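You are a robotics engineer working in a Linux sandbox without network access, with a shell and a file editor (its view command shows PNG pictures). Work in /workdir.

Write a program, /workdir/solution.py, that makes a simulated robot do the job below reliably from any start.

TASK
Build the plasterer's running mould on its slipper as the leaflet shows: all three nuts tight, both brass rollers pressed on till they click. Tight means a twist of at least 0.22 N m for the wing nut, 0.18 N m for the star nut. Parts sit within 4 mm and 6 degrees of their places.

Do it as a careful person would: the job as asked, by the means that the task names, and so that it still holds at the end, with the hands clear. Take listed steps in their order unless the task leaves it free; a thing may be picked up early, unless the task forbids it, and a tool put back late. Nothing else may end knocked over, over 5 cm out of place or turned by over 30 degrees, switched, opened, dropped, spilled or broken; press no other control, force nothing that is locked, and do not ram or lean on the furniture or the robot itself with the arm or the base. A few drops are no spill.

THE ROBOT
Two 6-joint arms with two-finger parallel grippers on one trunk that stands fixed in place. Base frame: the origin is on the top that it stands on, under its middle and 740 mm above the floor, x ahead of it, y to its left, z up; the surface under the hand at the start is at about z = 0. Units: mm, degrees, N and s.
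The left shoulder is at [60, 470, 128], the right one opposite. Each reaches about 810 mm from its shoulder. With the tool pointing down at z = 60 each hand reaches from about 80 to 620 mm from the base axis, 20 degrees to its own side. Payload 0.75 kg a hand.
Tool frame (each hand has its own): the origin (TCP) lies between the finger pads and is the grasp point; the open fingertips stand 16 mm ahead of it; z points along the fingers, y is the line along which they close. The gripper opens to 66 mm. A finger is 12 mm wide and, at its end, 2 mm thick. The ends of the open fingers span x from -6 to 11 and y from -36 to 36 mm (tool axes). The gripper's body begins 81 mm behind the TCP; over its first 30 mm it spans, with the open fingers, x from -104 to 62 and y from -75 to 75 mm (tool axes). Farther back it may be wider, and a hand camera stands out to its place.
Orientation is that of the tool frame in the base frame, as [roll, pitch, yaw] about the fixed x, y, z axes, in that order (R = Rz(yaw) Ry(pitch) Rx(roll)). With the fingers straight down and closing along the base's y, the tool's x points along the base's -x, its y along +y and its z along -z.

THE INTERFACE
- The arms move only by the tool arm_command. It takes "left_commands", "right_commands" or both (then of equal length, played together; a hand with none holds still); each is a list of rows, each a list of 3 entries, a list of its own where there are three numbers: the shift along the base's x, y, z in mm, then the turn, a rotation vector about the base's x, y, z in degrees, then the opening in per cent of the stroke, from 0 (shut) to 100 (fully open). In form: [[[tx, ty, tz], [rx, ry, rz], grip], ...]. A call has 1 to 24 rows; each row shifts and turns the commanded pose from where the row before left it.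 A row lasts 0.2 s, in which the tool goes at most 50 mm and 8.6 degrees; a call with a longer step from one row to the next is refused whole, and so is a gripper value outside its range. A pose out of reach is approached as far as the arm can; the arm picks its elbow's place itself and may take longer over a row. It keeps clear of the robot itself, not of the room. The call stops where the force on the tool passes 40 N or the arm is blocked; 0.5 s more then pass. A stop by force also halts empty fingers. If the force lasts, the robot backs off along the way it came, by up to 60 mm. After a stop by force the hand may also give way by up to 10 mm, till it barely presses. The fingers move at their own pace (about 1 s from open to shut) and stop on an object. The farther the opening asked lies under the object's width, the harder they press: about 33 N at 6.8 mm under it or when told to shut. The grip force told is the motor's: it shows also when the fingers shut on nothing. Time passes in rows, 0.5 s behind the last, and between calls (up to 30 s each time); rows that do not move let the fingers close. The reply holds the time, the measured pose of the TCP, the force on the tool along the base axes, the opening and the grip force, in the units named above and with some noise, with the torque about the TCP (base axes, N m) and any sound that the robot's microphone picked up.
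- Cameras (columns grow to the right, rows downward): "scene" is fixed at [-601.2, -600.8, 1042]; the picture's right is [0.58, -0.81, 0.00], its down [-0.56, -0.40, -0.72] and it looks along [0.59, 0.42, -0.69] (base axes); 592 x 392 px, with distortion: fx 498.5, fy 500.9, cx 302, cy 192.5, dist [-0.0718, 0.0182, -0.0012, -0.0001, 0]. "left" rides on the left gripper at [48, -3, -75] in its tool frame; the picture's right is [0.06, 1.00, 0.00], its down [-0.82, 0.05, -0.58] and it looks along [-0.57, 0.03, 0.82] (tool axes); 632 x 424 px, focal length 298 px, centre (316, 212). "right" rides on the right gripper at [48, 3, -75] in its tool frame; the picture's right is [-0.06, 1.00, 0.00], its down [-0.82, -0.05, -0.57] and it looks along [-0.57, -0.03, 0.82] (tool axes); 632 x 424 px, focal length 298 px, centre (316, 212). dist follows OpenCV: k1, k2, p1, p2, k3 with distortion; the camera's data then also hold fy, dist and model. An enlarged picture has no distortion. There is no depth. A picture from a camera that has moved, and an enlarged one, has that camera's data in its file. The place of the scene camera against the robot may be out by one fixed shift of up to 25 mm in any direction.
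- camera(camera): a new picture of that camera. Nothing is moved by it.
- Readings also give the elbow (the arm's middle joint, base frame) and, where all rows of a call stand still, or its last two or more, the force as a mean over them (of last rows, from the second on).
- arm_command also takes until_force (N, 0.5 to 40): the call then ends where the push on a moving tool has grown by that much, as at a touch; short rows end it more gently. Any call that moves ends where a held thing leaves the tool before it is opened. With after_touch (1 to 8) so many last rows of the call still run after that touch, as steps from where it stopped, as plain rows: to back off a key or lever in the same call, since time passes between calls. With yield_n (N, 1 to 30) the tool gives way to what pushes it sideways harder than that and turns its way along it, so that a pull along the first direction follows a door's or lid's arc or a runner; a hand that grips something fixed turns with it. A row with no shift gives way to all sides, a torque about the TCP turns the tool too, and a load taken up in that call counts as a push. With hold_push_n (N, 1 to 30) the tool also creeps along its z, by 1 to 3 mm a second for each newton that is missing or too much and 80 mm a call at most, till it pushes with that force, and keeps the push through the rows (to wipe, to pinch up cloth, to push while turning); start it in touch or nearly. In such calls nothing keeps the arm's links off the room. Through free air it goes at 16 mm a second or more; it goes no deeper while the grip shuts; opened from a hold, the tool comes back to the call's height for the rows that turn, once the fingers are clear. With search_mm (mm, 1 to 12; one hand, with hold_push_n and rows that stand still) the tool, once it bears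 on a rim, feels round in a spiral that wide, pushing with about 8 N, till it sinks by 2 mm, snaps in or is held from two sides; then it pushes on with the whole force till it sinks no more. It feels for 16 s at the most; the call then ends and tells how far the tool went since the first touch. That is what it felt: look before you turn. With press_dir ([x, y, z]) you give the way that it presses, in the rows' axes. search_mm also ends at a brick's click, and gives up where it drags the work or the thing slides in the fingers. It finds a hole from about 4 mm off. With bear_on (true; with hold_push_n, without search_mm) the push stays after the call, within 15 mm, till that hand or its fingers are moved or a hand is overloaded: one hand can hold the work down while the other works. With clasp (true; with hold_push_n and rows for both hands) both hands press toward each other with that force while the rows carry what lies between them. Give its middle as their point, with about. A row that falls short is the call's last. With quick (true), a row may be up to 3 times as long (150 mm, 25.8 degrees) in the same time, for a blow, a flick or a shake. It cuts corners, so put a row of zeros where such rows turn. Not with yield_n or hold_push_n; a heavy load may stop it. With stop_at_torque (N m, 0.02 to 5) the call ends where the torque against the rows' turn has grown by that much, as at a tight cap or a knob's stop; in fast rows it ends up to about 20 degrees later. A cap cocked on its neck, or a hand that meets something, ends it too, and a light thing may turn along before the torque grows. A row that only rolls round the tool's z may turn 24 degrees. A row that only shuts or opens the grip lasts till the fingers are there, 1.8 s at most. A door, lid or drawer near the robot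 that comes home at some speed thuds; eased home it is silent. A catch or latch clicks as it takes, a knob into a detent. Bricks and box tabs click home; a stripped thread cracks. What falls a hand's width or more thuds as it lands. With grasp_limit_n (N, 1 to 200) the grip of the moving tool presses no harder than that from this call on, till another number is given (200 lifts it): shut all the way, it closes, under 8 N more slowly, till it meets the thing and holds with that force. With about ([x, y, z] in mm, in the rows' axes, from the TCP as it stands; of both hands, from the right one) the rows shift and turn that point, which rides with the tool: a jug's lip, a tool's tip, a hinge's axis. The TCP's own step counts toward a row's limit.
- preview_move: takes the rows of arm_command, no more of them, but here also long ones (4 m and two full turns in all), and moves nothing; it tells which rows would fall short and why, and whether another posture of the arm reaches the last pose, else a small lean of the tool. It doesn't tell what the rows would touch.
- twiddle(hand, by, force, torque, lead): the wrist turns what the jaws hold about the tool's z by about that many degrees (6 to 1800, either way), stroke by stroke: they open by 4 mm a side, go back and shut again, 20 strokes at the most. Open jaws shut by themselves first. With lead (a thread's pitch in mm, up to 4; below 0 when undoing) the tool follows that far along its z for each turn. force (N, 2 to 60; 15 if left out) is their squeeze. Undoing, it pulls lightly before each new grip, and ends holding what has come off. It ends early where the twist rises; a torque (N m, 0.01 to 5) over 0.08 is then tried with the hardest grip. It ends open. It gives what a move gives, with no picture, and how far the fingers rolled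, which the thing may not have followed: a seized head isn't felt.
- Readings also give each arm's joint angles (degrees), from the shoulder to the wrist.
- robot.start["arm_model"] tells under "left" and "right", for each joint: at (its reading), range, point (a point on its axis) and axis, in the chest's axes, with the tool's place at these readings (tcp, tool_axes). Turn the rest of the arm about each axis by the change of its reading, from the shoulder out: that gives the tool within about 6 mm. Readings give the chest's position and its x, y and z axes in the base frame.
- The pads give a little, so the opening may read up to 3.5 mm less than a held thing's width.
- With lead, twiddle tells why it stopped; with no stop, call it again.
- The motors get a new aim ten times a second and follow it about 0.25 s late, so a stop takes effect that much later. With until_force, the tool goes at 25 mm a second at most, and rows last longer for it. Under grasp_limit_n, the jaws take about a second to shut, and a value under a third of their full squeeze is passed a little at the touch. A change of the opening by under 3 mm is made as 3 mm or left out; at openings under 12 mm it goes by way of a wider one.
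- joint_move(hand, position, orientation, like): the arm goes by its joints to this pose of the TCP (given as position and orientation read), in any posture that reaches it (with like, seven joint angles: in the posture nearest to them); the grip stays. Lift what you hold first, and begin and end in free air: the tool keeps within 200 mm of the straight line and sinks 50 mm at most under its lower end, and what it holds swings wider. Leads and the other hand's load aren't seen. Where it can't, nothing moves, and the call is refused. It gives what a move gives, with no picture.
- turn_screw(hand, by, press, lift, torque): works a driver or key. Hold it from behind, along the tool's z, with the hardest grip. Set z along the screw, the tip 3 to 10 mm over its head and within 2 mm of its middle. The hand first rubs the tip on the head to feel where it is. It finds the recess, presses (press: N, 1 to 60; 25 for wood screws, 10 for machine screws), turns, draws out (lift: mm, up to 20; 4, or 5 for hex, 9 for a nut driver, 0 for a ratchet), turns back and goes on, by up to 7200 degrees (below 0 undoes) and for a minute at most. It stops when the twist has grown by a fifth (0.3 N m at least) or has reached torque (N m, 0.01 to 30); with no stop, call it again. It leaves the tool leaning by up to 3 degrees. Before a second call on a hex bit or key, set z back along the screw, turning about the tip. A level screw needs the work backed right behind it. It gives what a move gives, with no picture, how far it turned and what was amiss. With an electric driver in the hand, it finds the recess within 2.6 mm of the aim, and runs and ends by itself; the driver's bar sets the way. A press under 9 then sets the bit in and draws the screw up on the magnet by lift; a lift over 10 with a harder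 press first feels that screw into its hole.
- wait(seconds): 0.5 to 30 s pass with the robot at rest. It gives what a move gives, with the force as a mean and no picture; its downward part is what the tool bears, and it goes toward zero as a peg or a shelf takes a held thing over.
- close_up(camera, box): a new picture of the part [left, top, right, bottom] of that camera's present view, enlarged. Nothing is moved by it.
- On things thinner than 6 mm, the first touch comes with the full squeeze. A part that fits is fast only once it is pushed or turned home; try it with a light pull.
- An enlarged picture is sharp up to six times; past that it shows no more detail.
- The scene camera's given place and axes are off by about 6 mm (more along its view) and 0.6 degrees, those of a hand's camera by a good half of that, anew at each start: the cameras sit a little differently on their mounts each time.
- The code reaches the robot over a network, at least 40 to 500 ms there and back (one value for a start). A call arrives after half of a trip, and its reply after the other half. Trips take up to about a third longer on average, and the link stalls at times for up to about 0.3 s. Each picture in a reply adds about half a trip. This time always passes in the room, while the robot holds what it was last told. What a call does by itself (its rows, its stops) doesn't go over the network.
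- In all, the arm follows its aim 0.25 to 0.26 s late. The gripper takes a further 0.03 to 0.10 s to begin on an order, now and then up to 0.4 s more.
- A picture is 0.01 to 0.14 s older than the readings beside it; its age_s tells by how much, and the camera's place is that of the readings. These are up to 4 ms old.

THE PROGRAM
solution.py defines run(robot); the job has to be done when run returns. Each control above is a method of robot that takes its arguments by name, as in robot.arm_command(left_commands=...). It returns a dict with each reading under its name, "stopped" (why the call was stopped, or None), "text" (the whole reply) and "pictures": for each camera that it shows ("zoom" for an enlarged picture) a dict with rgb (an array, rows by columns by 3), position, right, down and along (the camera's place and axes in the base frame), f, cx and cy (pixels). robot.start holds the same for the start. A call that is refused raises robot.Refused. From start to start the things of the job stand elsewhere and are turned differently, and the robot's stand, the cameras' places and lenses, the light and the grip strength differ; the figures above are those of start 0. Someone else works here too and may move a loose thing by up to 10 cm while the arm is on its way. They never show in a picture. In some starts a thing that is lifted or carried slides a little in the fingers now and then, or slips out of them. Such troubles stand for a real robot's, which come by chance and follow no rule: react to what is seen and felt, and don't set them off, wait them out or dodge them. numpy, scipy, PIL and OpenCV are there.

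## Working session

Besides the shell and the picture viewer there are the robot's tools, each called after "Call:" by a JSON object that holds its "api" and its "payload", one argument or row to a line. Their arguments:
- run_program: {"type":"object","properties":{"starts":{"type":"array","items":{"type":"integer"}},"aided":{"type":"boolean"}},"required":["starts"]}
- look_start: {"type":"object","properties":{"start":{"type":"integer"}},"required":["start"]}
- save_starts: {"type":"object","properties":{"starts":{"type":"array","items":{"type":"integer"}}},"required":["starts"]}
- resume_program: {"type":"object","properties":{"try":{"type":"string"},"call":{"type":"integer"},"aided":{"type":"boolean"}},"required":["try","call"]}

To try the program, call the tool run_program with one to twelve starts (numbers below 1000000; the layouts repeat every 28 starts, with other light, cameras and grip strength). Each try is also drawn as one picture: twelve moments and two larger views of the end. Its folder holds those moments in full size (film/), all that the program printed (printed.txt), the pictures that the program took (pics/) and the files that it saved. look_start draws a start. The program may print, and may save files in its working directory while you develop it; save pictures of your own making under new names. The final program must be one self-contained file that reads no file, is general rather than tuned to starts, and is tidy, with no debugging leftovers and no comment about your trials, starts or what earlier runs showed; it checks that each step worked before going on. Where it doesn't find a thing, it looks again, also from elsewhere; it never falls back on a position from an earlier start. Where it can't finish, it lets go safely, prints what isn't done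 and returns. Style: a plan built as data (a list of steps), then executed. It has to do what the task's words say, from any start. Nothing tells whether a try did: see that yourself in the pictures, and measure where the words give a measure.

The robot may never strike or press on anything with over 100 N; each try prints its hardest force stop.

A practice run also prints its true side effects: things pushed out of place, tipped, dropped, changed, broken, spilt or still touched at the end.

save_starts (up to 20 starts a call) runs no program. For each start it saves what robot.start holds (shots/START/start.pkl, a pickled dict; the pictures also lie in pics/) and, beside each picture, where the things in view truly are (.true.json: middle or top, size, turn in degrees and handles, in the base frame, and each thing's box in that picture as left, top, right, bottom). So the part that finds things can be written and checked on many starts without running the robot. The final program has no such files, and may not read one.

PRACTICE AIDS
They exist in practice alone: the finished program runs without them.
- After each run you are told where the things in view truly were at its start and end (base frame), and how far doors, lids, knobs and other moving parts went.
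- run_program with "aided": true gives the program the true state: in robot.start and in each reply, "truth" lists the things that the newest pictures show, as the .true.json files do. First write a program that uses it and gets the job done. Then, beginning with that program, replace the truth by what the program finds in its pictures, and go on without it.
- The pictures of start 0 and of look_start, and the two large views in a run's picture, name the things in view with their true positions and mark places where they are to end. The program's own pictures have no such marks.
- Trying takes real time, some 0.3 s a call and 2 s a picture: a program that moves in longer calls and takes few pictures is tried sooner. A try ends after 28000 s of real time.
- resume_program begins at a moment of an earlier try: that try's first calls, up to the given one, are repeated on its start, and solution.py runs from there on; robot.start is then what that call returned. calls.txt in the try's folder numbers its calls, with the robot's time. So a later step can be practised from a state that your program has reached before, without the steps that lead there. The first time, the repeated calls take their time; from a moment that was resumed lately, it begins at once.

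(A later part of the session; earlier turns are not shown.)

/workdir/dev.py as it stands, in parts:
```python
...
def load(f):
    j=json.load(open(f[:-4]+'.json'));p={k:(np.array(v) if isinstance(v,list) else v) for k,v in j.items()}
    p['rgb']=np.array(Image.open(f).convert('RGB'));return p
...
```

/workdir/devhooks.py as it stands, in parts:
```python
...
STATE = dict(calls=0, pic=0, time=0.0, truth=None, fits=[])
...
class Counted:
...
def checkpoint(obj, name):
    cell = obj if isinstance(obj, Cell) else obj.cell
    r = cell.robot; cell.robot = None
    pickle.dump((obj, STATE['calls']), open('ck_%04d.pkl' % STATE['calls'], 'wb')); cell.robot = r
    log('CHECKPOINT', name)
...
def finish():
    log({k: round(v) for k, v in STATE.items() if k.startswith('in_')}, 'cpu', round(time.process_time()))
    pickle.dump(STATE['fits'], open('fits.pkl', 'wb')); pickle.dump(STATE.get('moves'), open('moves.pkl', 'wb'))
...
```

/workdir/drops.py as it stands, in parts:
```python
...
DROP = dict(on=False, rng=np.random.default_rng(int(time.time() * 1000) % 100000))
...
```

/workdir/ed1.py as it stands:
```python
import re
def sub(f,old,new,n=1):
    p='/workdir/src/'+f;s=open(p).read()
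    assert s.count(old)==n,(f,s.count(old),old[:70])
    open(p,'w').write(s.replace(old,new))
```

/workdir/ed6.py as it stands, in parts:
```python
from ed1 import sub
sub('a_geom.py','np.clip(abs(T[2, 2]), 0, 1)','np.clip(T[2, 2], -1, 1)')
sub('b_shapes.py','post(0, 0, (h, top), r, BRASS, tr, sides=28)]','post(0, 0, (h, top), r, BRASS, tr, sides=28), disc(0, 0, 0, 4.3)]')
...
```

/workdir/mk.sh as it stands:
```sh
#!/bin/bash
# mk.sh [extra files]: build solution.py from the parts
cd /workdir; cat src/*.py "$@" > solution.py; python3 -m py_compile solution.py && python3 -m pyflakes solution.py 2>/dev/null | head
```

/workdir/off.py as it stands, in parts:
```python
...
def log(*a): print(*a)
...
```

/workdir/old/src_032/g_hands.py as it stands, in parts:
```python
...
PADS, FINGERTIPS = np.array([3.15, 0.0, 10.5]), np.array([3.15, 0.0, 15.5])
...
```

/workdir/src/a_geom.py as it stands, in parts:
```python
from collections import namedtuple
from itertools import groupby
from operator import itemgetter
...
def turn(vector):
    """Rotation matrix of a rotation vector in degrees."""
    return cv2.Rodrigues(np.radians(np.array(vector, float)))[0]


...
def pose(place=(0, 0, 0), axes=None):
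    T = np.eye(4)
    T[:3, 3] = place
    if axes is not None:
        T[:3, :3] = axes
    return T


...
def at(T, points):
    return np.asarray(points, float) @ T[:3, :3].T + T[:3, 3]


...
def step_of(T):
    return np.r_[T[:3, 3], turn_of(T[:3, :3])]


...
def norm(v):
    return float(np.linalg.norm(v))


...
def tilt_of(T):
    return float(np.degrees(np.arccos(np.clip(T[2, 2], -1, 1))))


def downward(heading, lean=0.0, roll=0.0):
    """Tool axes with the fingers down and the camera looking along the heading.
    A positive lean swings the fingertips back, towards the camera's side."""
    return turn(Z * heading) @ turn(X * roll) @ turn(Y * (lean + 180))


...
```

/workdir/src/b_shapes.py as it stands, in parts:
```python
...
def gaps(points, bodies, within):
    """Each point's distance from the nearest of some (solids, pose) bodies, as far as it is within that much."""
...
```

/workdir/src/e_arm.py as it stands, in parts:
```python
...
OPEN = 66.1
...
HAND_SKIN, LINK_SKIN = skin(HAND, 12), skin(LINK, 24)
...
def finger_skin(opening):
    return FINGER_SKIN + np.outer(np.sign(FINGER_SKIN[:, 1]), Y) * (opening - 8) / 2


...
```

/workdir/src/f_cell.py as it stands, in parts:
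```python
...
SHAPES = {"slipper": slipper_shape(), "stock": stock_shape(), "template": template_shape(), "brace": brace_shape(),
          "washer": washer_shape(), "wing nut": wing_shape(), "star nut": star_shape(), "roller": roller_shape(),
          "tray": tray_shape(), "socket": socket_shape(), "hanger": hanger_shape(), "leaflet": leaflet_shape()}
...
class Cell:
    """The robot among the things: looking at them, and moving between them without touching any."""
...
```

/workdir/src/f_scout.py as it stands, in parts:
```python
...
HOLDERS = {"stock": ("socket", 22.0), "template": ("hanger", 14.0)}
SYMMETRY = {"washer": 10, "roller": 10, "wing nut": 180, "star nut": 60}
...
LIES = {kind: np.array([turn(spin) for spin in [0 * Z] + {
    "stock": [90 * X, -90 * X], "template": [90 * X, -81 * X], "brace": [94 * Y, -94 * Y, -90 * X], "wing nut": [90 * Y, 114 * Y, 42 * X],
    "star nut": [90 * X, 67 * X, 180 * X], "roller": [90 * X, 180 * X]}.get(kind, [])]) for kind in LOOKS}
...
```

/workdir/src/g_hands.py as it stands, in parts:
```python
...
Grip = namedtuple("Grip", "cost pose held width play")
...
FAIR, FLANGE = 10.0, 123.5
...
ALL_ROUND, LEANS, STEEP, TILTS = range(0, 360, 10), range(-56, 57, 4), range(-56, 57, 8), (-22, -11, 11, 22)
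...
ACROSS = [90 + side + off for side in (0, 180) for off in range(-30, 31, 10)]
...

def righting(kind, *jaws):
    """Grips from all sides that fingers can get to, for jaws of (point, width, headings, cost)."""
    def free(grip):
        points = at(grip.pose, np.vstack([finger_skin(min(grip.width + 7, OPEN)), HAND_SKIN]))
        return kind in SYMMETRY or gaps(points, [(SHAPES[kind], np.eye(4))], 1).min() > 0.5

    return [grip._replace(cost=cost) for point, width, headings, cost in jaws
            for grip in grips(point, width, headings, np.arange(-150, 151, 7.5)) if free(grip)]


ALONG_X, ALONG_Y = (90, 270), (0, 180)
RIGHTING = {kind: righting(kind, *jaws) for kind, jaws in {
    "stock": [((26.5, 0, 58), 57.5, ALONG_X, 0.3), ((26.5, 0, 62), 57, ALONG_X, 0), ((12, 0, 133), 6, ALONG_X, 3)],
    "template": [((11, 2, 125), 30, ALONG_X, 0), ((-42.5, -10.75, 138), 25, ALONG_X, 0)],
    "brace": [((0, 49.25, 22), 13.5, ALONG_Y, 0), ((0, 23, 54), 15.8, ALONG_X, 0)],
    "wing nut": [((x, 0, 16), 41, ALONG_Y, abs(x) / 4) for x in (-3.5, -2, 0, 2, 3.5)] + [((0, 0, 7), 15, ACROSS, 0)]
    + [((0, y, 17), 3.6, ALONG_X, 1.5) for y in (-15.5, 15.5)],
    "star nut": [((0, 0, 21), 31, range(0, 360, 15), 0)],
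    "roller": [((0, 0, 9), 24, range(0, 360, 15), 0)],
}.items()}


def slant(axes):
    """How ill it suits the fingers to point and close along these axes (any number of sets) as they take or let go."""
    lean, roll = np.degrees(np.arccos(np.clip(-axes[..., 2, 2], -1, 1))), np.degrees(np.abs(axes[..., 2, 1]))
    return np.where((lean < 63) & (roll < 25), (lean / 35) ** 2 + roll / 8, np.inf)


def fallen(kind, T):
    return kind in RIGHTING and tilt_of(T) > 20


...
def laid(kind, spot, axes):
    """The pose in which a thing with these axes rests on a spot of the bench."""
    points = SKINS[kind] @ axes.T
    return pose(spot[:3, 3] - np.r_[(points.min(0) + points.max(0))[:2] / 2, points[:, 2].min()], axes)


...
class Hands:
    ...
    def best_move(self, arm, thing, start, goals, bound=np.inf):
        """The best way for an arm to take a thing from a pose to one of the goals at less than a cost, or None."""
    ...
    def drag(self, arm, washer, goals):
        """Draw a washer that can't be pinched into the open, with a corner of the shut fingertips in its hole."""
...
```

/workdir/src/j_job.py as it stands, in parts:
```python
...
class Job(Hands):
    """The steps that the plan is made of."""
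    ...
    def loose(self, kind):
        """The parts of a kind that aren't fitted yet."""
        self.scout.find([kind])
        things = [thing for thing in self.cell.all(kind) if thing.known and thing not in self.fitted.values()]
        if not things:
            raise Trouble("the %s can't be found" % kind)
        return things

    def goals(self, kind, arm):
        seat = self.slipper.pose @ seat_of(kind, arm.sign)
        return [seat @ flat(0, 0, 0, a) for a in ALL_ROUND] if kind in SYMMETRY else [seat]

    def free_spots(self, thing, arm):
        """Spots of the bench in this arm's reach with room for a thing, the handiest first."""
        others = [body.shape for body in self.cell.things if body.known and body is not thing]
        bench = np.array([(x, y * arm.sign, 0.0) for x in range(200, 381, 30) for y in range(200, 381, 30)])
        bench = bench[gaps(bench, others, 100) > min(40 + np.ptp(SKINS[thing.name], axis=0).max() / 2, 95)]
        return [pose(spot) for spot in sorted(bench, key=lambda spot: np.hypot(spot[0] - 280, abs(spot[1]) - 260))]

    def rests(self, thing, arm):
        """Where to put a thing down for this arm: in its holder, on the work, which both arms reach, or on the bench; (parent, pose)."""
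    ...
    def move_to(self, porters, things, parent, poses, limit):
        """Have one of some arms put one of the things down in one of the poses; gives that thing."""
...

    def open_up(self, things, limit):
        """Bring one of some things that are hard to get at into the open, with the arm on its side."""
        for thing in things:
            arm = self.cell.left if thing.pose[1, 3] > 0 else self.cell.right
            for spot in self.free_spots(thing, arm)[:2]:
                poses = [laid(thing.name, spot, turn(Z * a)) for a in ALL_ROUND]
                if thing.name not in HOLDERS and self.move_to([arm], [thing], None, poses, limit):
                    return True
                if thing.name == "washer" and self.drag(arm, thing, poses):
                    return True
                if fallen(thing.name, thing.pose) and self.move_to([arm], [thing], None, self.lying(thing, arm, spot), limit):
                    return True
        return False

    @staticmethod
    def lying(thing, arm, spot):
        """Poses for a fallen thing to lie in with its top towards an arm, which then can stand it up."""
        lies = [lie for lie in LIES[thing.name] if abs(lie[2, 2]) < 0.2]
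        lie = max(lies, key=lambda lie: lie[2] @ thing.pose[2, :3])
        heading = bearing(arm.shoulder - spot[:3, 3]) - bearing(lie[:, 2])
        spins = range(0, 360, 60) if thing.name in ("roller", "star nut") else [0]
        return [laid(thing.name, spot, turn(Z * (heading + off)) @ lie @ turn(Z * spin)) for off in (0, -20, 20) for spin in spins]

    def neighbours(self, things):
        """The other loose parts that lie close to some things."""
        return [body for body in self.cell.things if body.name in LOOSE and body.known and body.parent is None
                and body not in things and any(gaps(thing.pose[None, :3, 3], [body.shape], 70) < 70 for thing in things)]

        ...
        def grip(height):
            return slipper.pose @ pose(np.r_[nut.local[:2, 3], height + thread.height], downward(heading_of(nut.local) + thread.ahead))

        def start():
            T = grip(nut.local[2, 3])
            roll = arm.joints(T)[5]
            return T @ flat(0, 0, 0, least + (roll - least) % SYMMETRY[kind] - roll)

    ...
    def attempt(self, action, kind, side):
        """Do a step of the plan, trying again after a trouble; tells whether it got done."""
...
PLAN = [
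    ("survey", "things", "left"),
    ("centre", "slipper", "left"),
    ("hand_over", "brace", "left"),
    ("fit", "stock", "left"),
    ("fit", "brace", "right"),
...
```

```bash
cd /workdir && cat > ed12.py <<'E'
from ed1 import sub
s=open('src/g_hands.py').read()
a=s.index('def righting(');b=s.index('def slant(')
s=s[:a]+'''def righting(kind, *jaws):
    """Grips from all sides that fingers can get to, for jaws of (point, width, (heading, roll) ways to close, cost)."""
    def free(grip):
        points = at(grip.pose, np.vstack([finger_skin(min(grip.width + 7, OPEN)), HAND_SKIN]))
        return kind in SYMMETRY or gaps(points, [(SHAPES[kind], np.eye(4))], 1).min() > 0.5

    return list(filter(free, (
        Grip(cost, T, T, width, np.zeros(6)) for point, width, ways, cost in jaws for heading, roll in ways
        for lean in np.arange(-180, 180, 7.5) for T in [pose(point, downward(heading, lean, roll)) @ pose(-PADS)])))


ALONG_X, ALONG_Y, ALONG_Z = ((90, 0), (270, 0)), ((0, 0), (180, 0)), ((0, 90), (0, -90))
ANY_WAY = [(heading, 0) for heading in range(0, 360, 15)]
RIGHTING = {kind: righting(kind, *jaws) for kind, jaws in {
    "stock": [((26.5, 0, 58), 57.5, ALONG_X, 0.3), ((26.5, 0, 62), 57, ALONG_X, 0), ((12, 0, 133), 6, ALONG_X, 3),
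              ((-46, 0, 113), 22.2, ALONG_Z, 3), ((-46, 0, 8.6), 17.2, ALONG_Z, 3), ((0, 0, -9), 50, ALONG_X, 2)],
    "template": [((11, 2, 125), 30, ALONG_X, 0), ((-42.5, -10.75, 138), 25, ALONG_X, 0), ((11, 2, 124.75), 2.5, ALONG_Z, 1),
                 ((11.5, -10.75, 70), 29, ALONG_X, 2), ((-47, -10.75, 113), 26.5, ALONG_Z, 3)],
    "brace": [((0, 49.25, 22), 13.5, ALONG_Y, 0), ((0, 23, 54), 15.8, ALONG_X, 0), ((0, -35, 6), 28, ALONG_X, 2)]
    + [((x, y, 5.8), 11.6, ALONG_Z, 1.5) for x in (-5, 5) for y in (-45, -28)],
    "wing nut": [((x, 0, 16), 41, ALONG_Y, abs(x) / 4) for x in (-3.5, -2, 0, 2, 3.5)]
    + [((0, 0, 7), 15, [(heading, 0) for heading in ACROSS], 0)] + [((0, y, 17), 3.6, ALONG_X, 1.5) for y in (-15.5, 15.5)],
    "star nut": [((0, 0, 21), 31, ANY_WAY, 0)],
    "roller": [((0, 0, 9), 24, ANY_WAY, 0)],
}.items()}


'''+s[b:]
open('src/g_hands.py','w').write(s)
s=open('src/j_job.py').read()
a=s.index('    def open_up(');b=s.index('    def neighbours(')
s=s[:a]+'''    def open_up(self, things, limit):
        """Bring one of some things that are hard to get at into the open: upright, or else so that it can be stood up."""
        for thing, arm in product(things, self.cell.arms):
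            for spot in self.free_spots(thing, arm)[:2] if thing.pose[1, 3] * arm.sign > -150 else ():
                poses = [laid(thing.name, spot, turn(Z * a)) for a in ALL_ROUND]
                if thing.name in HOLDERS:
                    poses = [T for _, T in self.rests(thing, arm)]
                elif self.move_to([arm], [thing], None, poses, limit) or thing.name == "washer" and self.drag(arm, thing, poses):
                    return True
                lying = self.lying(arm, thing, spot, poses) if fallen(thing.name, thing.pose) else None
                if lying and self.move_to([arm], [thing], None, lying, limit):
                    return True
        return False

    def lying(self, arm, thing, spot, goals):
        """Poses for a fallen thing to lie in on a spot, from which an arm can bring it to one of some goals."""
        kind = thing.name
        lie = max((lie for lie in LIES[kind] if abs(lie[2, 2]) < 0.2), key=lambda lie: lie[2] @ thing.pose[2, :3])
        moves = {a: self.best_move(arm, thing, laid(kind, spot, turn(Z * a) @ lie), goals, 1.5 * FAIR) for a in range(0, 360, 30)}
        least = min((move.cost for move in moves.values() if move), default=0)
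        return [laid(kind, spot, turn(Z * a) @ lie @ turn(Z * spin)) for a, move in moves.items() if move and move.cost < least + 2
                for spin in range(0, 360, 30 if kind in ("roller", "star nut") else 360)]

'''+s[b:]
open('src/j_job.py','w').write(s)
sub('a_geom.py','from itertools import groupby','from itertools import groupby, product')
E
python3 ed12.py
(timeout 280 python3 dry2.py roller 14 0 > /tmp/a.txt 2>&1; timeout 280 python3 dry2.py star 12 0 >> /tmp/a.txt 2>&1) & (timeout 150 python3 dry2.py template 10 0 > /tmp/b.txt 2>&1;  timeout 150 python3 dry2.py brace 12 0 >> /tmp/b.txt 2>&1; timeout 250 python3 dry2.py wing 12 0 >> /tmp/b.txt 2>&1); wait; cut -c1-200 /tmp/a.txt /tmp/b.txt | grep -v ' 0   0   0\]\| 0  0  0\]'
```

```text
0 roller r [ 101. -103. -174.    2.] z0 13s OK [r roll>289,-251,11 7.6] roll 6.5
1 roller l [305. -59. 162.   2.] z0 17s OK [r roll>289,-251,11 16.8] [r roll>250,-3,146 6.4] roll 2.7
2 roller r [ 110.  222. -147.    1.] z0 12s OK [l roll>289,298,11 3.5] [l roll>250,-3,146 6.6] roll 2.7
3 roller r [ 91. 217.  30.   1.] z0 13s OK [l roll>289,298,11 6.0] [l roll>250,-3,146 6.2] roll 2.7
4 roller r [202.  38. 109.   2.] z21 14s OK [l roll>289,298,11 9.8] [l roll>250,-3,146 8.5] roll 2.7
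5 roller r [ 35. 300.  55.   1.] z0 5s OK [l roll>250,-3,146 7.1] roll 2.7
6 roller l [123.  35. -45.   2.] z0 13s FAIL !!the left hand can't get at the roller
      left slant,reach,room,free [408 110   0   0] pose [123.  35.  18. 166. -69.  -0.] angles from top [] [23]
      right slant,reach,room,free [408  78   0   0] pose [123.  35.  18. 166. -69.  -0.] angles from top [] [49]
7 roller r [289. 206. -99.   2.] z0 16s OK [l roll>289,298,11 6.5] [l roll>250,-3,146 8.5] roll 2.7
8 roller r [316.  14. 104.   1.] z0 5s OK [l roll>250,-3,146 6.6] roll 2.7
9 roller l [106. 133. 100.   2.] z0 13s OK [l roll>289,298,11 7.2] roll 7.8
10 roller r [  82.  228. -126.    2.] z0 18s OK [l roll>289,298,11 6.4] [l roll>250,-3,146 8.5] roll 2.7
11 roller l [  64.  270. -155.    2.] z0 12s OK [l roll>289,298,11 6.4] roll 7.8
12 roller r [ 304.  -40. -115.    1.] z0 16s OK [r roll>289,-251,11 8.2] roll 6.4
13 roller r [ 43. 278.  41.   2.] z0 17s OK [l roll>289,298,11 6.4] [l roll>250,-3,146 8.5] roll 2.7
0 star nut l [ 211.   66. -165.    1.] z21 1s OK star 8.7
1 star nut l [114. 115. 118.   3.] z0 10s OK [l star>319,274,15 10.0] star 7.7
2 star nut l [ 98.  76. 113.   2.] z-1 1s OK star 5.0
3 star nut l [ 46.  56. 108.   3.] z0 7s OK [l star>289,304,15 7.0] star 6.1
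4 star nut l [303. 144. 171.   3.] z0 6s OK [l star>289,304,15 6.0] star 6.1
5 star nut l [ 36. 103. -33.   1.] z0 23s OK [l roll>289,290,0 2.8] [l star>349,244,15 11.0] star 6.3
6 star nut l [316. 182.  63.   2.] z-1 1s OK star 4.2
7 star nut l [208. 267.  99.   3.] z0 11s OK [l star>289,304,15 10.4] star 6.1
8 star nut l [132.  14.  -8.   3.] z0 11s FAIL !!the left hand can't get at the star nut
      left slant,reach,room,free [408 115   0   0] pose [132.  14.  29. 180. -12.  -0.] angles from top [] [23]
      right slant,reach,room,free [408 100   0   0] pose [132.  14.  29. 180. -12.  -0.] angles from top [] [49]
9 star nut l [295. -11. -23.   3.] z0 14s OK [r star>289,-245,15 7.5] [r star>250,-3,146 6.4] star 2.5
10 star nut l [307.  46. 118.   2.] z-1 1s OK star 4.6
11 star nut l [ 59. 140.  37.   3.] z0 7s OK [l star>289,304,15 6.8] star 6.1
0 template l [299. 313. -14.   2.] z0 2s OK [l temp>175,315,14 7.1] temp 2.7
1 template l [262. 284. 136.   1.] z0 1s OK temp 7.6
2 template l [ 51. 291.  21.   1.] z0 2s OK [l temp>302,339,12 4.2] temp 7.6
3 template l [ 48. 233. -45.   1.] z0 6s FAIL [l star>289,290,0 3.4] [l roll>349,260,0 2.4] !!the left hand can't get at the template
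      left slant,reach,room,free [118   4   0   0] pose [ 48. 233.  12.  85. -35. -35.] angles from top [] [1]
4 template l [284. 192. -84.   2.] z0 1s OK [l temp>175,315,14 7.1] temp 2.7
5 template l [273. 279. -39.   2.] z0 1s OK [l temp>175,315,14 6.0] temp 2.7
6 template l [ 57. 286. 118.   2.] z0 10s FAIL [l star>289,290,0 8.1] !!the left hand can't get at the template
      left slant,reach,room,free [57  6  2  0] pose [ 57. 286.  -9. -49. -81.  95.] angles from top [] [2]
7 template l [204. 170.  -1.   1.] z21 1s FAIL !!the left hand can't get at the template
      left slant,reach,room,free [118  78   0   0] pose [204. 170.  34.  90.  -1.  -1.] angles from top [] [11]
      right slant,reach,room,free [118  51   0   0] pose [204. 170.  34.  90.  -1.  -1.] angles from top [] [15]
8 template l [  75.  109. -145.    1.] z0 4s OK [l temp>364,364,12 8.3] temp 7.6
9 template l [296. 259. -66.   2.] z0 1s OK [l temp>175,315,14 6.0] temp 2.7
0 brace l [ 216. -282. -174.    2.] z0 3s OK [r brac>260,-260,0 7.3] [r brac>198,73,22 3.2] brac 2.6
1 brace r [ 223. -110.  118.    1.] z21 4s OK [r brac>212,-260,14 10.5] [r brac>290,-290,0 9.4] brac 2.4
2 brace l [ 272.   28. -112.    3.] z0 3s OK [l brac>350,242,56 3.3] brac 7.1
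3 brace l [ 288. -168. -179.    1.] z0 3s OK [r brac>260,-260,0 7.7] [r brac>198,73,22 4.2] brac 2.8
4 brace l [233. 136. 154.   3.] z21 2s OK [l brac>350,242,56 2.5] brac 7.1
5 brace l [ 314. -123.   -3.    3.] z0 1s OK brac 9.8
6 brace r [ 286. -245. -161.    1.] z0 1s OK [r brac>290,-260,0 7.8] brac 2.6
7 brace l [323.  49. -99.   2.] z0 3s OK [l brac>397,290,14 5.5] [l brac>350,290,0 7.5] brac 2.5
8 brace l [ 214. -217. -110.    3.] z0 3s OK [r brac>290,-260,0 5.8] [r brac>198,73,22 4.2] brac 2.8
9 brace r [219. -29. 100.   3.] z21 7s OK [l brac>350,272,56 4.2] [l brac>350,320,0 5.9] [l brac>198,-79,22 3.5] brac 2.6
10 brace l [ 257. -239.   68.    2.] z0 3s OK [r brac>230,-260,0 9.8] [r brac>198,73,22 3.2] brac 2.6
11 brace r [ 195.  118. -155.    2.] z21 5s OK [l brac>367,350,14 4.8] [l brac>320,350,0 7.3] [l brac>198,-79,22 3.5] brac 2.6
0 wing nut l [ 130. -264. -174.    2.] z0 28s OK [r wing>278,-260,7 4.0] [r wing>250,-3,146 6.2] wing 2.7
1 wing nut r [ 307. -225.  162.    2.] z0 23s OK [r wing>290,-271,7 2.7] wing 6.9
2 wing nut l [ 138.   29. -147.    1.] z0 28s FAIL !!the left hand can't get at the wing nut
      left slant,reach,room,free [170  70   0   0] pose [ 138.   29.    8.  108.   32. -108.] angles from top [] [20]
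      right slant,reach,room,free [170  25   0   0] pose [ 138.   29.    8.  108.   32. -108.] angles from top [] [38]
3 wing nut l [  84. -115.   -8.    1.] z0 34s OK [r wing>290,-271,7 3.1] [r wing>250,-3,146 6.3] wing 2.7
4 wing nut l [ 193.   91. -151.    3.] z22 1s OK wing 3.5
5 wing nut l [  74. -134.  -33.    1.] z0 9s OK [r wing>250,-3,146 6.8] wing 2.7
6 wing nut r [317. -40.  63.   3.] z0 1s OK wing 3.3
7 wing nut l [293.  15. -99.   2.] z0 28s FAIL !!the left hand can't get at the wing nut
      left slant,reach,room,free [170 116   0   0] pose [293.  15.  12.  94.  81. -61.] angles from top [] [21]
      right slant,reach,room,free [170 115   0   0] pose [293.  15.  12.  94.  81. -61.] angles from top [] [25]
8 wing nut l [ 317. -159.  104.    1.] z0 27s OK [r wing>278,-260,7 2.6] [r wing>250,-3,146 5.8] wing 2.7
9 wing nut r [  67. -114.   -5.    3.] z0 27s FAIL !!the right hand can't get at the wing nut
      left slant,reach,room,free [295   5   0   0] pose [  67. -114.    5.   42.   -2.   -5.] angles from top [] [16]
      right slant,reach,room,free [295   7   0   0] pose [  67. -114.    5.   42.   -2.   -5.] angles from top [] [41]
10 wing nut l [ 114.   35. -126.    3.] z0 27s FAIL !!the left hand can't get at the wing nut
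      left slant,reach,room,free [295  74   0   0] pose [ 114.   35.    5.   23.  -46. -119.] angles from top [] [22]
      right slant,reach,room,free [295  81   0   0] pose [ 114.   35.    5.   23.  -46. -119.] angles from top [] [23]
```

```bash
cd /workdir; (timeout 560 python3 dry.py 0 1 2 3 4 5 6 > /tmp/a.txt 2>&1) & (timeout 560 python3 dry.py 7 8 9 10 11 12 13 > /tmp/b.txt 2>&1); wait; cut -c1-420 /tmp/a.txt /tmp/b.txt
```

```text
0 49s np 418 [r brac>198,71,22 3.1] stoc 2.5 brac 2.5 brac 2.6 wash 5.1 [r wash>250,-4,146 8.4] wash 2.8 wing 3.1 w192 [r wing>250,-4,146 3.2] wing 2.6 w192 temp 2.7 star 6.2 w336 roll 3.0 press 1.3 [l roll>250,-4,146 4.0] roll 2.6 press 1.3
1 38s np 225 [l brac>198,72,22 5.4] stoc 2.5 brac 2.4 brac 2.6 wash 3.8 [r wash>250,-3,146 3.9] wash 2.8 wing 3.2 w192 [r wing>250,-3,146 2.9] wing 2.6 w192 temp 2.7 star 4.5 w336 roll 3.6 press 1.3 [l roll>250,-3,146 6.9] roll 2.7 press 1.3
2 34s np 80 [r brac>197,68,22 2.9] stoc 2.5 brac 2.4 brac 2.6 wash 5.4 [r wash>250,-7,146 6.3] wash 2.8 wing 2.9 w192 [r wing>250,-7,146 3.2] wing 2.6 w192 temp 2.7 star 4.3 w336 roll 3.2 press 1.3 [l roll>250,-7,146 4.2] roll 2.6 press 1.3
3 55s np 246 [r brac>198,72,22 2.9] stoc 2.5 brac 2.5 brac 2.6 wash 3.7 [DRAG 29,-340>29,-316>34,-307 12 4.2] [r wash>250,-3,146 4.3] wash 2.8 wing 3.1 w192 [r wing>250,-3,146 4.8] wing 2.6 w192 temp 2.7 star 3.3 w336 roll 2.7 press 1.3 [l roll>250,-3,146 4.4] roll 2.7 press 1.3
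4 52s np 563 [r brac>198,72,22 2.9] stoc 2.5 brac 2.4 brac 2.6 wash 3.6 [DRAG 28,-341>31,-335>44,-313 11 3.6] [r wash>250,-3,146 3.9] wash 2.8 wing 3.0 w192 [r wing>250,-3,146 2.7] wing 2.6 w192 temp 2.7 star 7.0 w336 roll 2.7 press 1.3 [l roll>250,-3,146 3.3] roll 2.6 press 1.3
5 29s np 232 [r brac>198,72,22 2.9] stoc 2.5 brac 2.5 brac 2.6 wash 3.7 [r wash>250,-3,146 6.6] wash 2.8 wing 3.0 w192 [r wing>250,-3,146 4.4] wing 2.6 w192 temp 2.7 star 4.6 w336 roll 2.8 press 1.3 [l roll>250,-3,146 3.2] roll 2.7 press 1.3
6 32s np 246 nt:leaflet [l brac>198,71,22 5.1] stoc 2.5 brac 2.5 brac 2.6 wash 3.7 [r wash>250,-4,146 9.7] wash 2.8 wing 2.9 w192 [r wing>250,-4,146 3.1] wing 2.6 w192 temp 2.7 star 8.2 w336 roll 3.2 press 1.3 [l roll>250,-4,146 4.4] roll 2.7 press 1.3
7 63s np 415 [r brac>198,71,22 2.9] stoc 2.5 brac 2.7 brac 2.6 wash 8.3 [DRAG 12,-279>16,-283>38,-296 12 3.5] [r wash>250,-4,146 3.8] wash 2.8 wing 3.1 w192 [r wing>250,-4,146 4.4] wing 2.6 w192 temp 2.7 star 3.1 w336 roll 2.7 press 1.3 [l roll>250,-4,146 5.5] roll 2.6 press 1.3
8 42s np 271 nt:leaflet [r brac>197,72,22 2.9] stoc 2.5 brac 2.5 brac 2.6 wash 4.7 [r wash>250,-3,146 8.2] wash 2.8 wing 3.0 w192 [r wing>250,-3,146 3.1] wing 2.6 w192 temp 2.7 star 6.2 w336 roll 2.7 press 1.3 [l roll>250,-3,146 6.9] roll 2.7 press 1.3
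9 42s np 267 [r brac>198,72,22 2.9] stoc 2.5 brac 2.5 brac 2.6 wash 3.3 [r wash>250,-3,146 8.2] wash 2.8 wing 3.0 w192 [r wing>250,-3,146 4.4] wing 2.6 w192 temp 2.7 star 6.3 w336 roll 2.8 press 1.3 [l roll>250,-3,146 3.9] roll 2.6 press 1.3
10 40s np 183 [r brac>194,63,22 2.9] stoc 2.5 brac 2.5 brac 2.6 wash 3.8 [DRAG 12,-318>21,-308>30,-303 11 3.4] [r wash>249,-9,146 3.8] wash 2.8 wing 3.2 w198 [r wing>249,-9,146 3.0] wing 2.6 w189 temp 2.7 star 3.0 w336 roll 2.7 press 1.4 roll 8.0 press 1.3
11 27s np 98 [r brac>197,71,22 2.9] stoc 2.5 brac 2.5 brac 2.6 wash 5.6 [r wash>249,-4,146 8.1] wash 2.8 wing 3.0 w192 [r wing>249,-4,146 3.4] wing 2.6 w192 temp 2.7 star 3.4 w336 roll 2.8 press 1.3 [l roll>249,-4,146 3.6] roll 2.7 press 1.3
12 30s np 227 [r brac>198,68,22 2.9] stoc 2.5 brac 2.5 brac 2.6 wash 3.6 [r wash>250,-7,146 8.2] wash 2.8 wing 2.9 w192 [r wing>250,-7,146 3.7] wing 2.6 w192 temp 2.7 star 4.1 w336 roll 2.9 press 1.3 [l roll>250,-7,146 4.2] roll 2.6 press 1.3
13 29s np 247 nt:leaflet [r brac>198,72,22 2.9] stoc 2.5 brac 4.0 [r brac>198,72,22 3.3] brac 2.6 wash 3.8 [r wash>250,-3,146 4.4] wash 2.8 wing 3.5 w192 [r wing>250,-3,146 5.4] wing 2.6 w192 temp 2.7 star 2.9 w336 roll 4.9 press 1.3 [l roll>250,-3,146 5.3] roll 2.7 press 1.3
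```

```bash
cd /workdir && grep -h "SHY" runs/036_start*/log.txt | cut -c1-150 | head; for s in 65 66 68; do echo == $s; grep -h "TROUBLE\|STEP\|LOST" runs/035_start$s/log.txt | cut -c1-110 | tail -9; done; ls runs | grep 035
```

```text
[47 170s] SHY 9 False
[47 170s] SHY 11 False
[47 170s] SHY 13 False
== 65
[1156 1430s] TROUBLE the roller isn't where it was
[1156 1430s] LOST roller [ 28.14 178.57  -0.     0.     0.    22.25]
[1167 1449s] TROUBLE the right hand can't get at the roller
[1167 1449s] TROUBLE the right hand can't get at the roller
[1167 1449s] TROUBLE the right hand can't get at the roller
[1167 1449s] TROUBLE the right hand can't get at the roller
[1167 1449s] TROUBLE the right hand can't get at the roller
[1167 1449s] TROUBLE the right hand can't get at the roller
[1167 1449s] TROUBLE the right hand can't get at the roller
== 66
[601 793s] STEP 11 tighten wing nut left real 1938
[744 1005s] STEP 12 fit template left real 2500
[781 1052s] STEP 13 fit star nut left real 2579
[814 1090s] STEP 14 tighten star nut left real 2652
[920 1246s] STEP 15 fit roller left real 3038
[950 1292s] STEP 16 press roller left real 3122
[962 1303s] STEP 17 fit roller right real 3140
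[1003 1364s] STEP 18 press roller right real 3246
[1017 1376s] STEP 19 clear hands right real 3268
== 68
[249 370s] STEP 7 fit washer left real 1038
[373 406s] TROUBLE the fingers don't get round the washer
[653 608s] TROUBLE the left hand can't get at the washer
[778 695s] TROUBLE the left hand can't get at the washer
[907 795s] TROUBLE the left hand can't get at the washer
[1033 890s] TROUBLE the left hand can't get at the washer
[1168 995s] TROUBLE the fingers don't get round the washer
[1316 1086s] TROUBLE the left hand can't get at the washer
[1469 1187s] TROUBLE the left hand can't get at the washer
035_start64
035_start65
035_start66
035_start67
035_start68
035_start69
035_start84
035_start85
035_start87
035_start88
035_start90
035_start91
```

```bash
cd /workdir && for d in runs/035_start*; do echo $d $(tail -1 $d/printed.txt | cut -c1-60) $(stat -c %y $d/log.txt | cut -c12-19) $(tail -1 $d/log.txt | cut -c1-170); done; for d in runs/036_start*; do echo $d $(tail -1 $d/printed.txt | cut -c1-60) $(stat -c %y $d/log.txt | cut -c12-19); done
```

```text
runs/035_start64 step 20 real 3498 sim 1444 15:34:31 [1070 1444s] {'in_arm_command': 2433, 'in_camera': 121, 'in_close_up': 216, 'in_preview_move': 58} cpu 277
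runs/035_start65 step 17 real 3727 sim 1485 15:38:55 [1168 1485s] {'in_arm_command': 2422, 'in_camera': 117, 'in_close_up': 211, 'in_preview_move': 106} cpu 453
runs/035_start66 step 20 real 3272 sim 1381 15:31:27 [1018 1381s] {'in_arm_command': 2269, 'in_camera': 105, 'in_close_up': 197, 'in_preview_move': 37} cpu 283
runs/035_start67 step 20 real 3670 sim 1527 15:37:23 [1083 1527s] {'in_arm_command': 2506, 'in_camera': 128, 'in_close_up': 258, 'in_preview_move': 65} cpu 300
runs/035_start68 step 7 real 3016 sim 1197 15:26:30 [1472 1197s] {'in_arm_command': 793, 'in_camera': 58, 'in_close_up': 93, 'in_preview_move': 776} cpu 768
runs/035_start69 step 20 real 3721 sim 1708 15:38:59 [1031 1708s] {'in_arm_command': 2540, 'in_camera': 142, 'in_close_up': 264, 'in_preview_move': 74} cpu 290
runs/035_start84 step 20 real 3888 sim 1706 15:41:21 [1241 1706s] {'in_arm_command': 2539, 'in_camera': 131, 'in_close_up': 259, 'in_preview_move': 161} cpu 349
runs/035_start85 step 20 real 3219 sim 1396 15:30:10 [1033 1396s] {'in_arm_command': 2284, 'in_camera': 111, 'in_close_up': 200, 'in_preview_move': 47} cpu 252
runs/035_start87 step 20 real 3721 sim 1553 15:38:13 [1229 1553s] {'in_arm_command': 2513, 'in_camera': 124, 'in_close_up': 225, 'in_preview_move': 98} cpu 317
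runs/035_start88 step 20 real 4601 sim 2165 15:53:16 [1523 2165s] {'in_arm_command': 2900, 'in_camera': 163, 'in_close_up': 368, 'in_preview_move': 268} cpu 440
runs/035_start90 step 12 real 5440 sim 2779 16:07:14 [2044 2779s] {'in_arm_command': 3024, 'in_camera': 251, 'in_close_up': 188, 'in_preview_move': 644} cpu 855
runs/035_start91 step 20 real 3879 sim 1723 15:41:30 [1223 1723s] {'in_arm_command': 2585, 'in_camera': 131, 'in_close_up': 254, 'in_preview_move': 128} cpu 348
runs/036_start112 real 2327 sim 983 17:20:44
runs/036_start113 real 1530 sim 676 17:08:08
runs/036_start114 real 1456 sim 601 17:06:07
runs/036_start115 real 1754 sim 652 17:10:21
runs/036_start116 real 1827 sim 672 17:11:33
runs/036_start117 real 1651 sim 744 17:09:26
runs/036_start119 real 2342 sim 964 17:21:43
runs/036_start120 real 1560 sim 693 17:07:55
runs/036_start68 real 2568 sim 933 17:23:53
runs/036_start90 real 3008 sim 1229 17:31:13
```

```bash
cd /workdir && cat > exp9.py <<'E'
import json
class Late(BaseException): pass
T0=time.time()
_call=Cell.call
def call(self,*a,**k):
    if time.time()-T0>4150: raise Late()
    return _call(self,*a,**k)
Cell.call=call
_wr=Job.within_reach
def within_reach(self,kind,arm):
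    if time.time()-T0>4150: raise Late()
    ths=self.loose(kind)
    log('REACH',kind,[(step_of(t.pose).round(),round(tilt_of(t.pose))) for t in ths],[(np.round(t['centre']),t['tilt']) for t in STATE['truth'] or [] if kind in t['name']])
    if DROP.get('left',0)>0 and not any(tilt_of(t.pose)>50 for t in ths): DROP['on']=True;DROP['left']-=1
    return _wr(self,kind,arm)
Job.within_reach=within_reach
def run(robot):
    robot=Counted(robot);J=Job(Cell(robot));pos=np.array(robot.start['pictures']['left']['position'])
    full=any(norm(np.array(json.load(open('/workdir/runs/035_start%d/pics/000_left.json'%s))['position'])-pos)<.05 for s in (65,68,90))
    plan=[(p,0) for p in PLAN] if full else [(PLAN[0],0),(PLAN[1],0),(PLAN[3],2),(PLAN[4],2),(PLAN[6],1),(PLAN[8],2),(PLAN[12],1),(PLAN[13],1),(PLAN[15],2),(PLAN[16],0),(PLAN[-1],0)]
    res=[]
    try:
        for n,(step,drops) in enumerate(plan):
            if not full and (step[1] in('template','star nut') and ('stock',1) not in J.fitted or step[0]=='press' and ('roller',1) not in J.fitted): continue
            DROP['on']=False;DROP['left']=drops
            log('STEP',n,*step,'real %.0f'%(time.time()-T0))
            ok=J.attempt(*step);J.memo={};J.n=n+1;checkpoint(J,n+1)
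            if not ok:
                res.append(step[:2])
                if full: break
    except Late: res.append('late')
    except Exception: log(traceback.format_exc());print(traceback.format_exc()[-400:])
    finish();print('full' if full else 'short','failed',res,'real %.0f'%(time.time()-T0),'sim %.0f'%STATE['time'])
print=lambda *a,_p=print,**k: (log('PRINT',*a) if len(a)==1 and '): ' in a[0][:30] else _p(*a,**k))
E
ls runs/035_start65/pics | head -4; head -c 300 runs/035_start65/pics/000_left.json; rm -f resume.txt one.txt; ./mk.sh devhooks.py drops.py exp9.py; cat off.py
```

```text
000_left.json
000_left.png
000_right.json
000_right.png
{"position": [349.5, 467.8, 340.4], "right": [-0.0593, 0.9982, -0.0006], "down": [0.8247, 0.0492, 0.5634], "along": [0.5624, 0.0329, -0.8262], "f": 297.6, "cx": 316.0, "cy": 212.0, "age_s": 0.019}# offline helpers: exec(open('off.py').read())
import os,glob,json,pickle,sys
os.environ['OMP_NUM_THREADS']='1'
exec(''.join(open(f).read() for f in sorted(glob.glob('/workdir/src/*.py'))))
from PIL import Image
np.set_printoptions(precision=2, suppress=True, linewidth=200)
rng=np.random.default_rng(0)
def load_pic(path):
    d=json.load(open(path[:-4]+'.json'));d['rgb']=np.array(Image.open(path).convert('RGB'));return Picture(d)
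def run_pics(run):
    calls=[int(l.split()[0]) for l in open(run+'/calls.txt') if l.split()[-1] in('camera','close_up')]
    files=[f for f in sorted(glob.glob(run+'/pics/*.png'),key=lambda f:int(os.path.basename(f).split('_')[0])) if not os.path.basename(f).startswith('000')]
    return dict(zip(calls[-len(files):],files))
def others_of(f):
    op,links=f['arm2']
    return [(SHAPES[n],T) for n,T in f['others']]+[(finger_shape(op),links[0]),(HAND,links[0]),(LINK,links[1]),(LINK,links[2]),TRUNK,(finger_shape(f['opening']),f['tool'])]
def overlay(pic,cam,body,others,im=None):
    im=pic.rgb.copy() if im is None else im
    o=Outline(pic,cam,body,others,5)
    if len(o.points):
        off,w=find_edges(pic,o,3)
        for p,a,b in zip(o.pixels,off,w): cv2.circle(im,tuple(int(v) for v in np.round(p*8)),7,(0,255,255) if b>.25 and abs(a)<1.2 else (255,0,255),-1,cv2.LINE_AA,3)
    return im
_m = sys.modules['devmod'] = type(sys)('devmod')
for _k, _v in list(globals().items()):
    if isinstance(_v, type) and _v.__module__ == __name__: setattr(_m, _k, _v)
def log(*a): print(*a)
def load_ck(path):
    obj,n=pickle.load(open(path,'rb'));cell=obj if isinstance(obj,Cell) else obj.cell
    for t in cell.things: t.solids=SHAPES[t.name]
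    for a in cell.arms: a.fingers.solids = finger_shape(a.opening)
    return obj
Cell.reaches=lambda s,a,T: True
def truth_cell(s):
    class Rb: start=pickle.load(open(f'/workdir/shots/{s}/start.pkl','rb'))
    c=Cell(Rb);d=json.load(open(f'/workdir/shots/{s}/pics/000_scene.true.json'))['things']
    src=open('/workdir/devhooks.py').read();exec(src[src.index('def from_truth'):src.index('def checkpoint')],globals());from_truth(c,d);return c
```

```bash
cd /workdir && for d in runs/035_start*; do head -c 40 $d/pics/000_left.json; done; echo; cp -r src old/src_037
```

```text
{"position": [349.2, 467.4, 313.7], "rig{"position": [349.5, 467.8, 340.4], "rig{"position": [348.3, 465.9, 279.0], "rig{"position": [350.2, 467.3, 367.1], "rig{"position": [349.8, 468.4, 346.2], "rig{"position": [348.6, 467.8, 279.1], "rig{"position": [350.3, 466.5, 335.7], "rig{"position": [349.6, 468.1, 331.4], "rig{"position": [240.8, -13.1, 288.7], "rig{"position": [347.8, 466.7, 279.3], "rig{"position": [348.3, 467.6, 279.3], "rig{"position": [349.0, 468.0, 278.8], "rig
```

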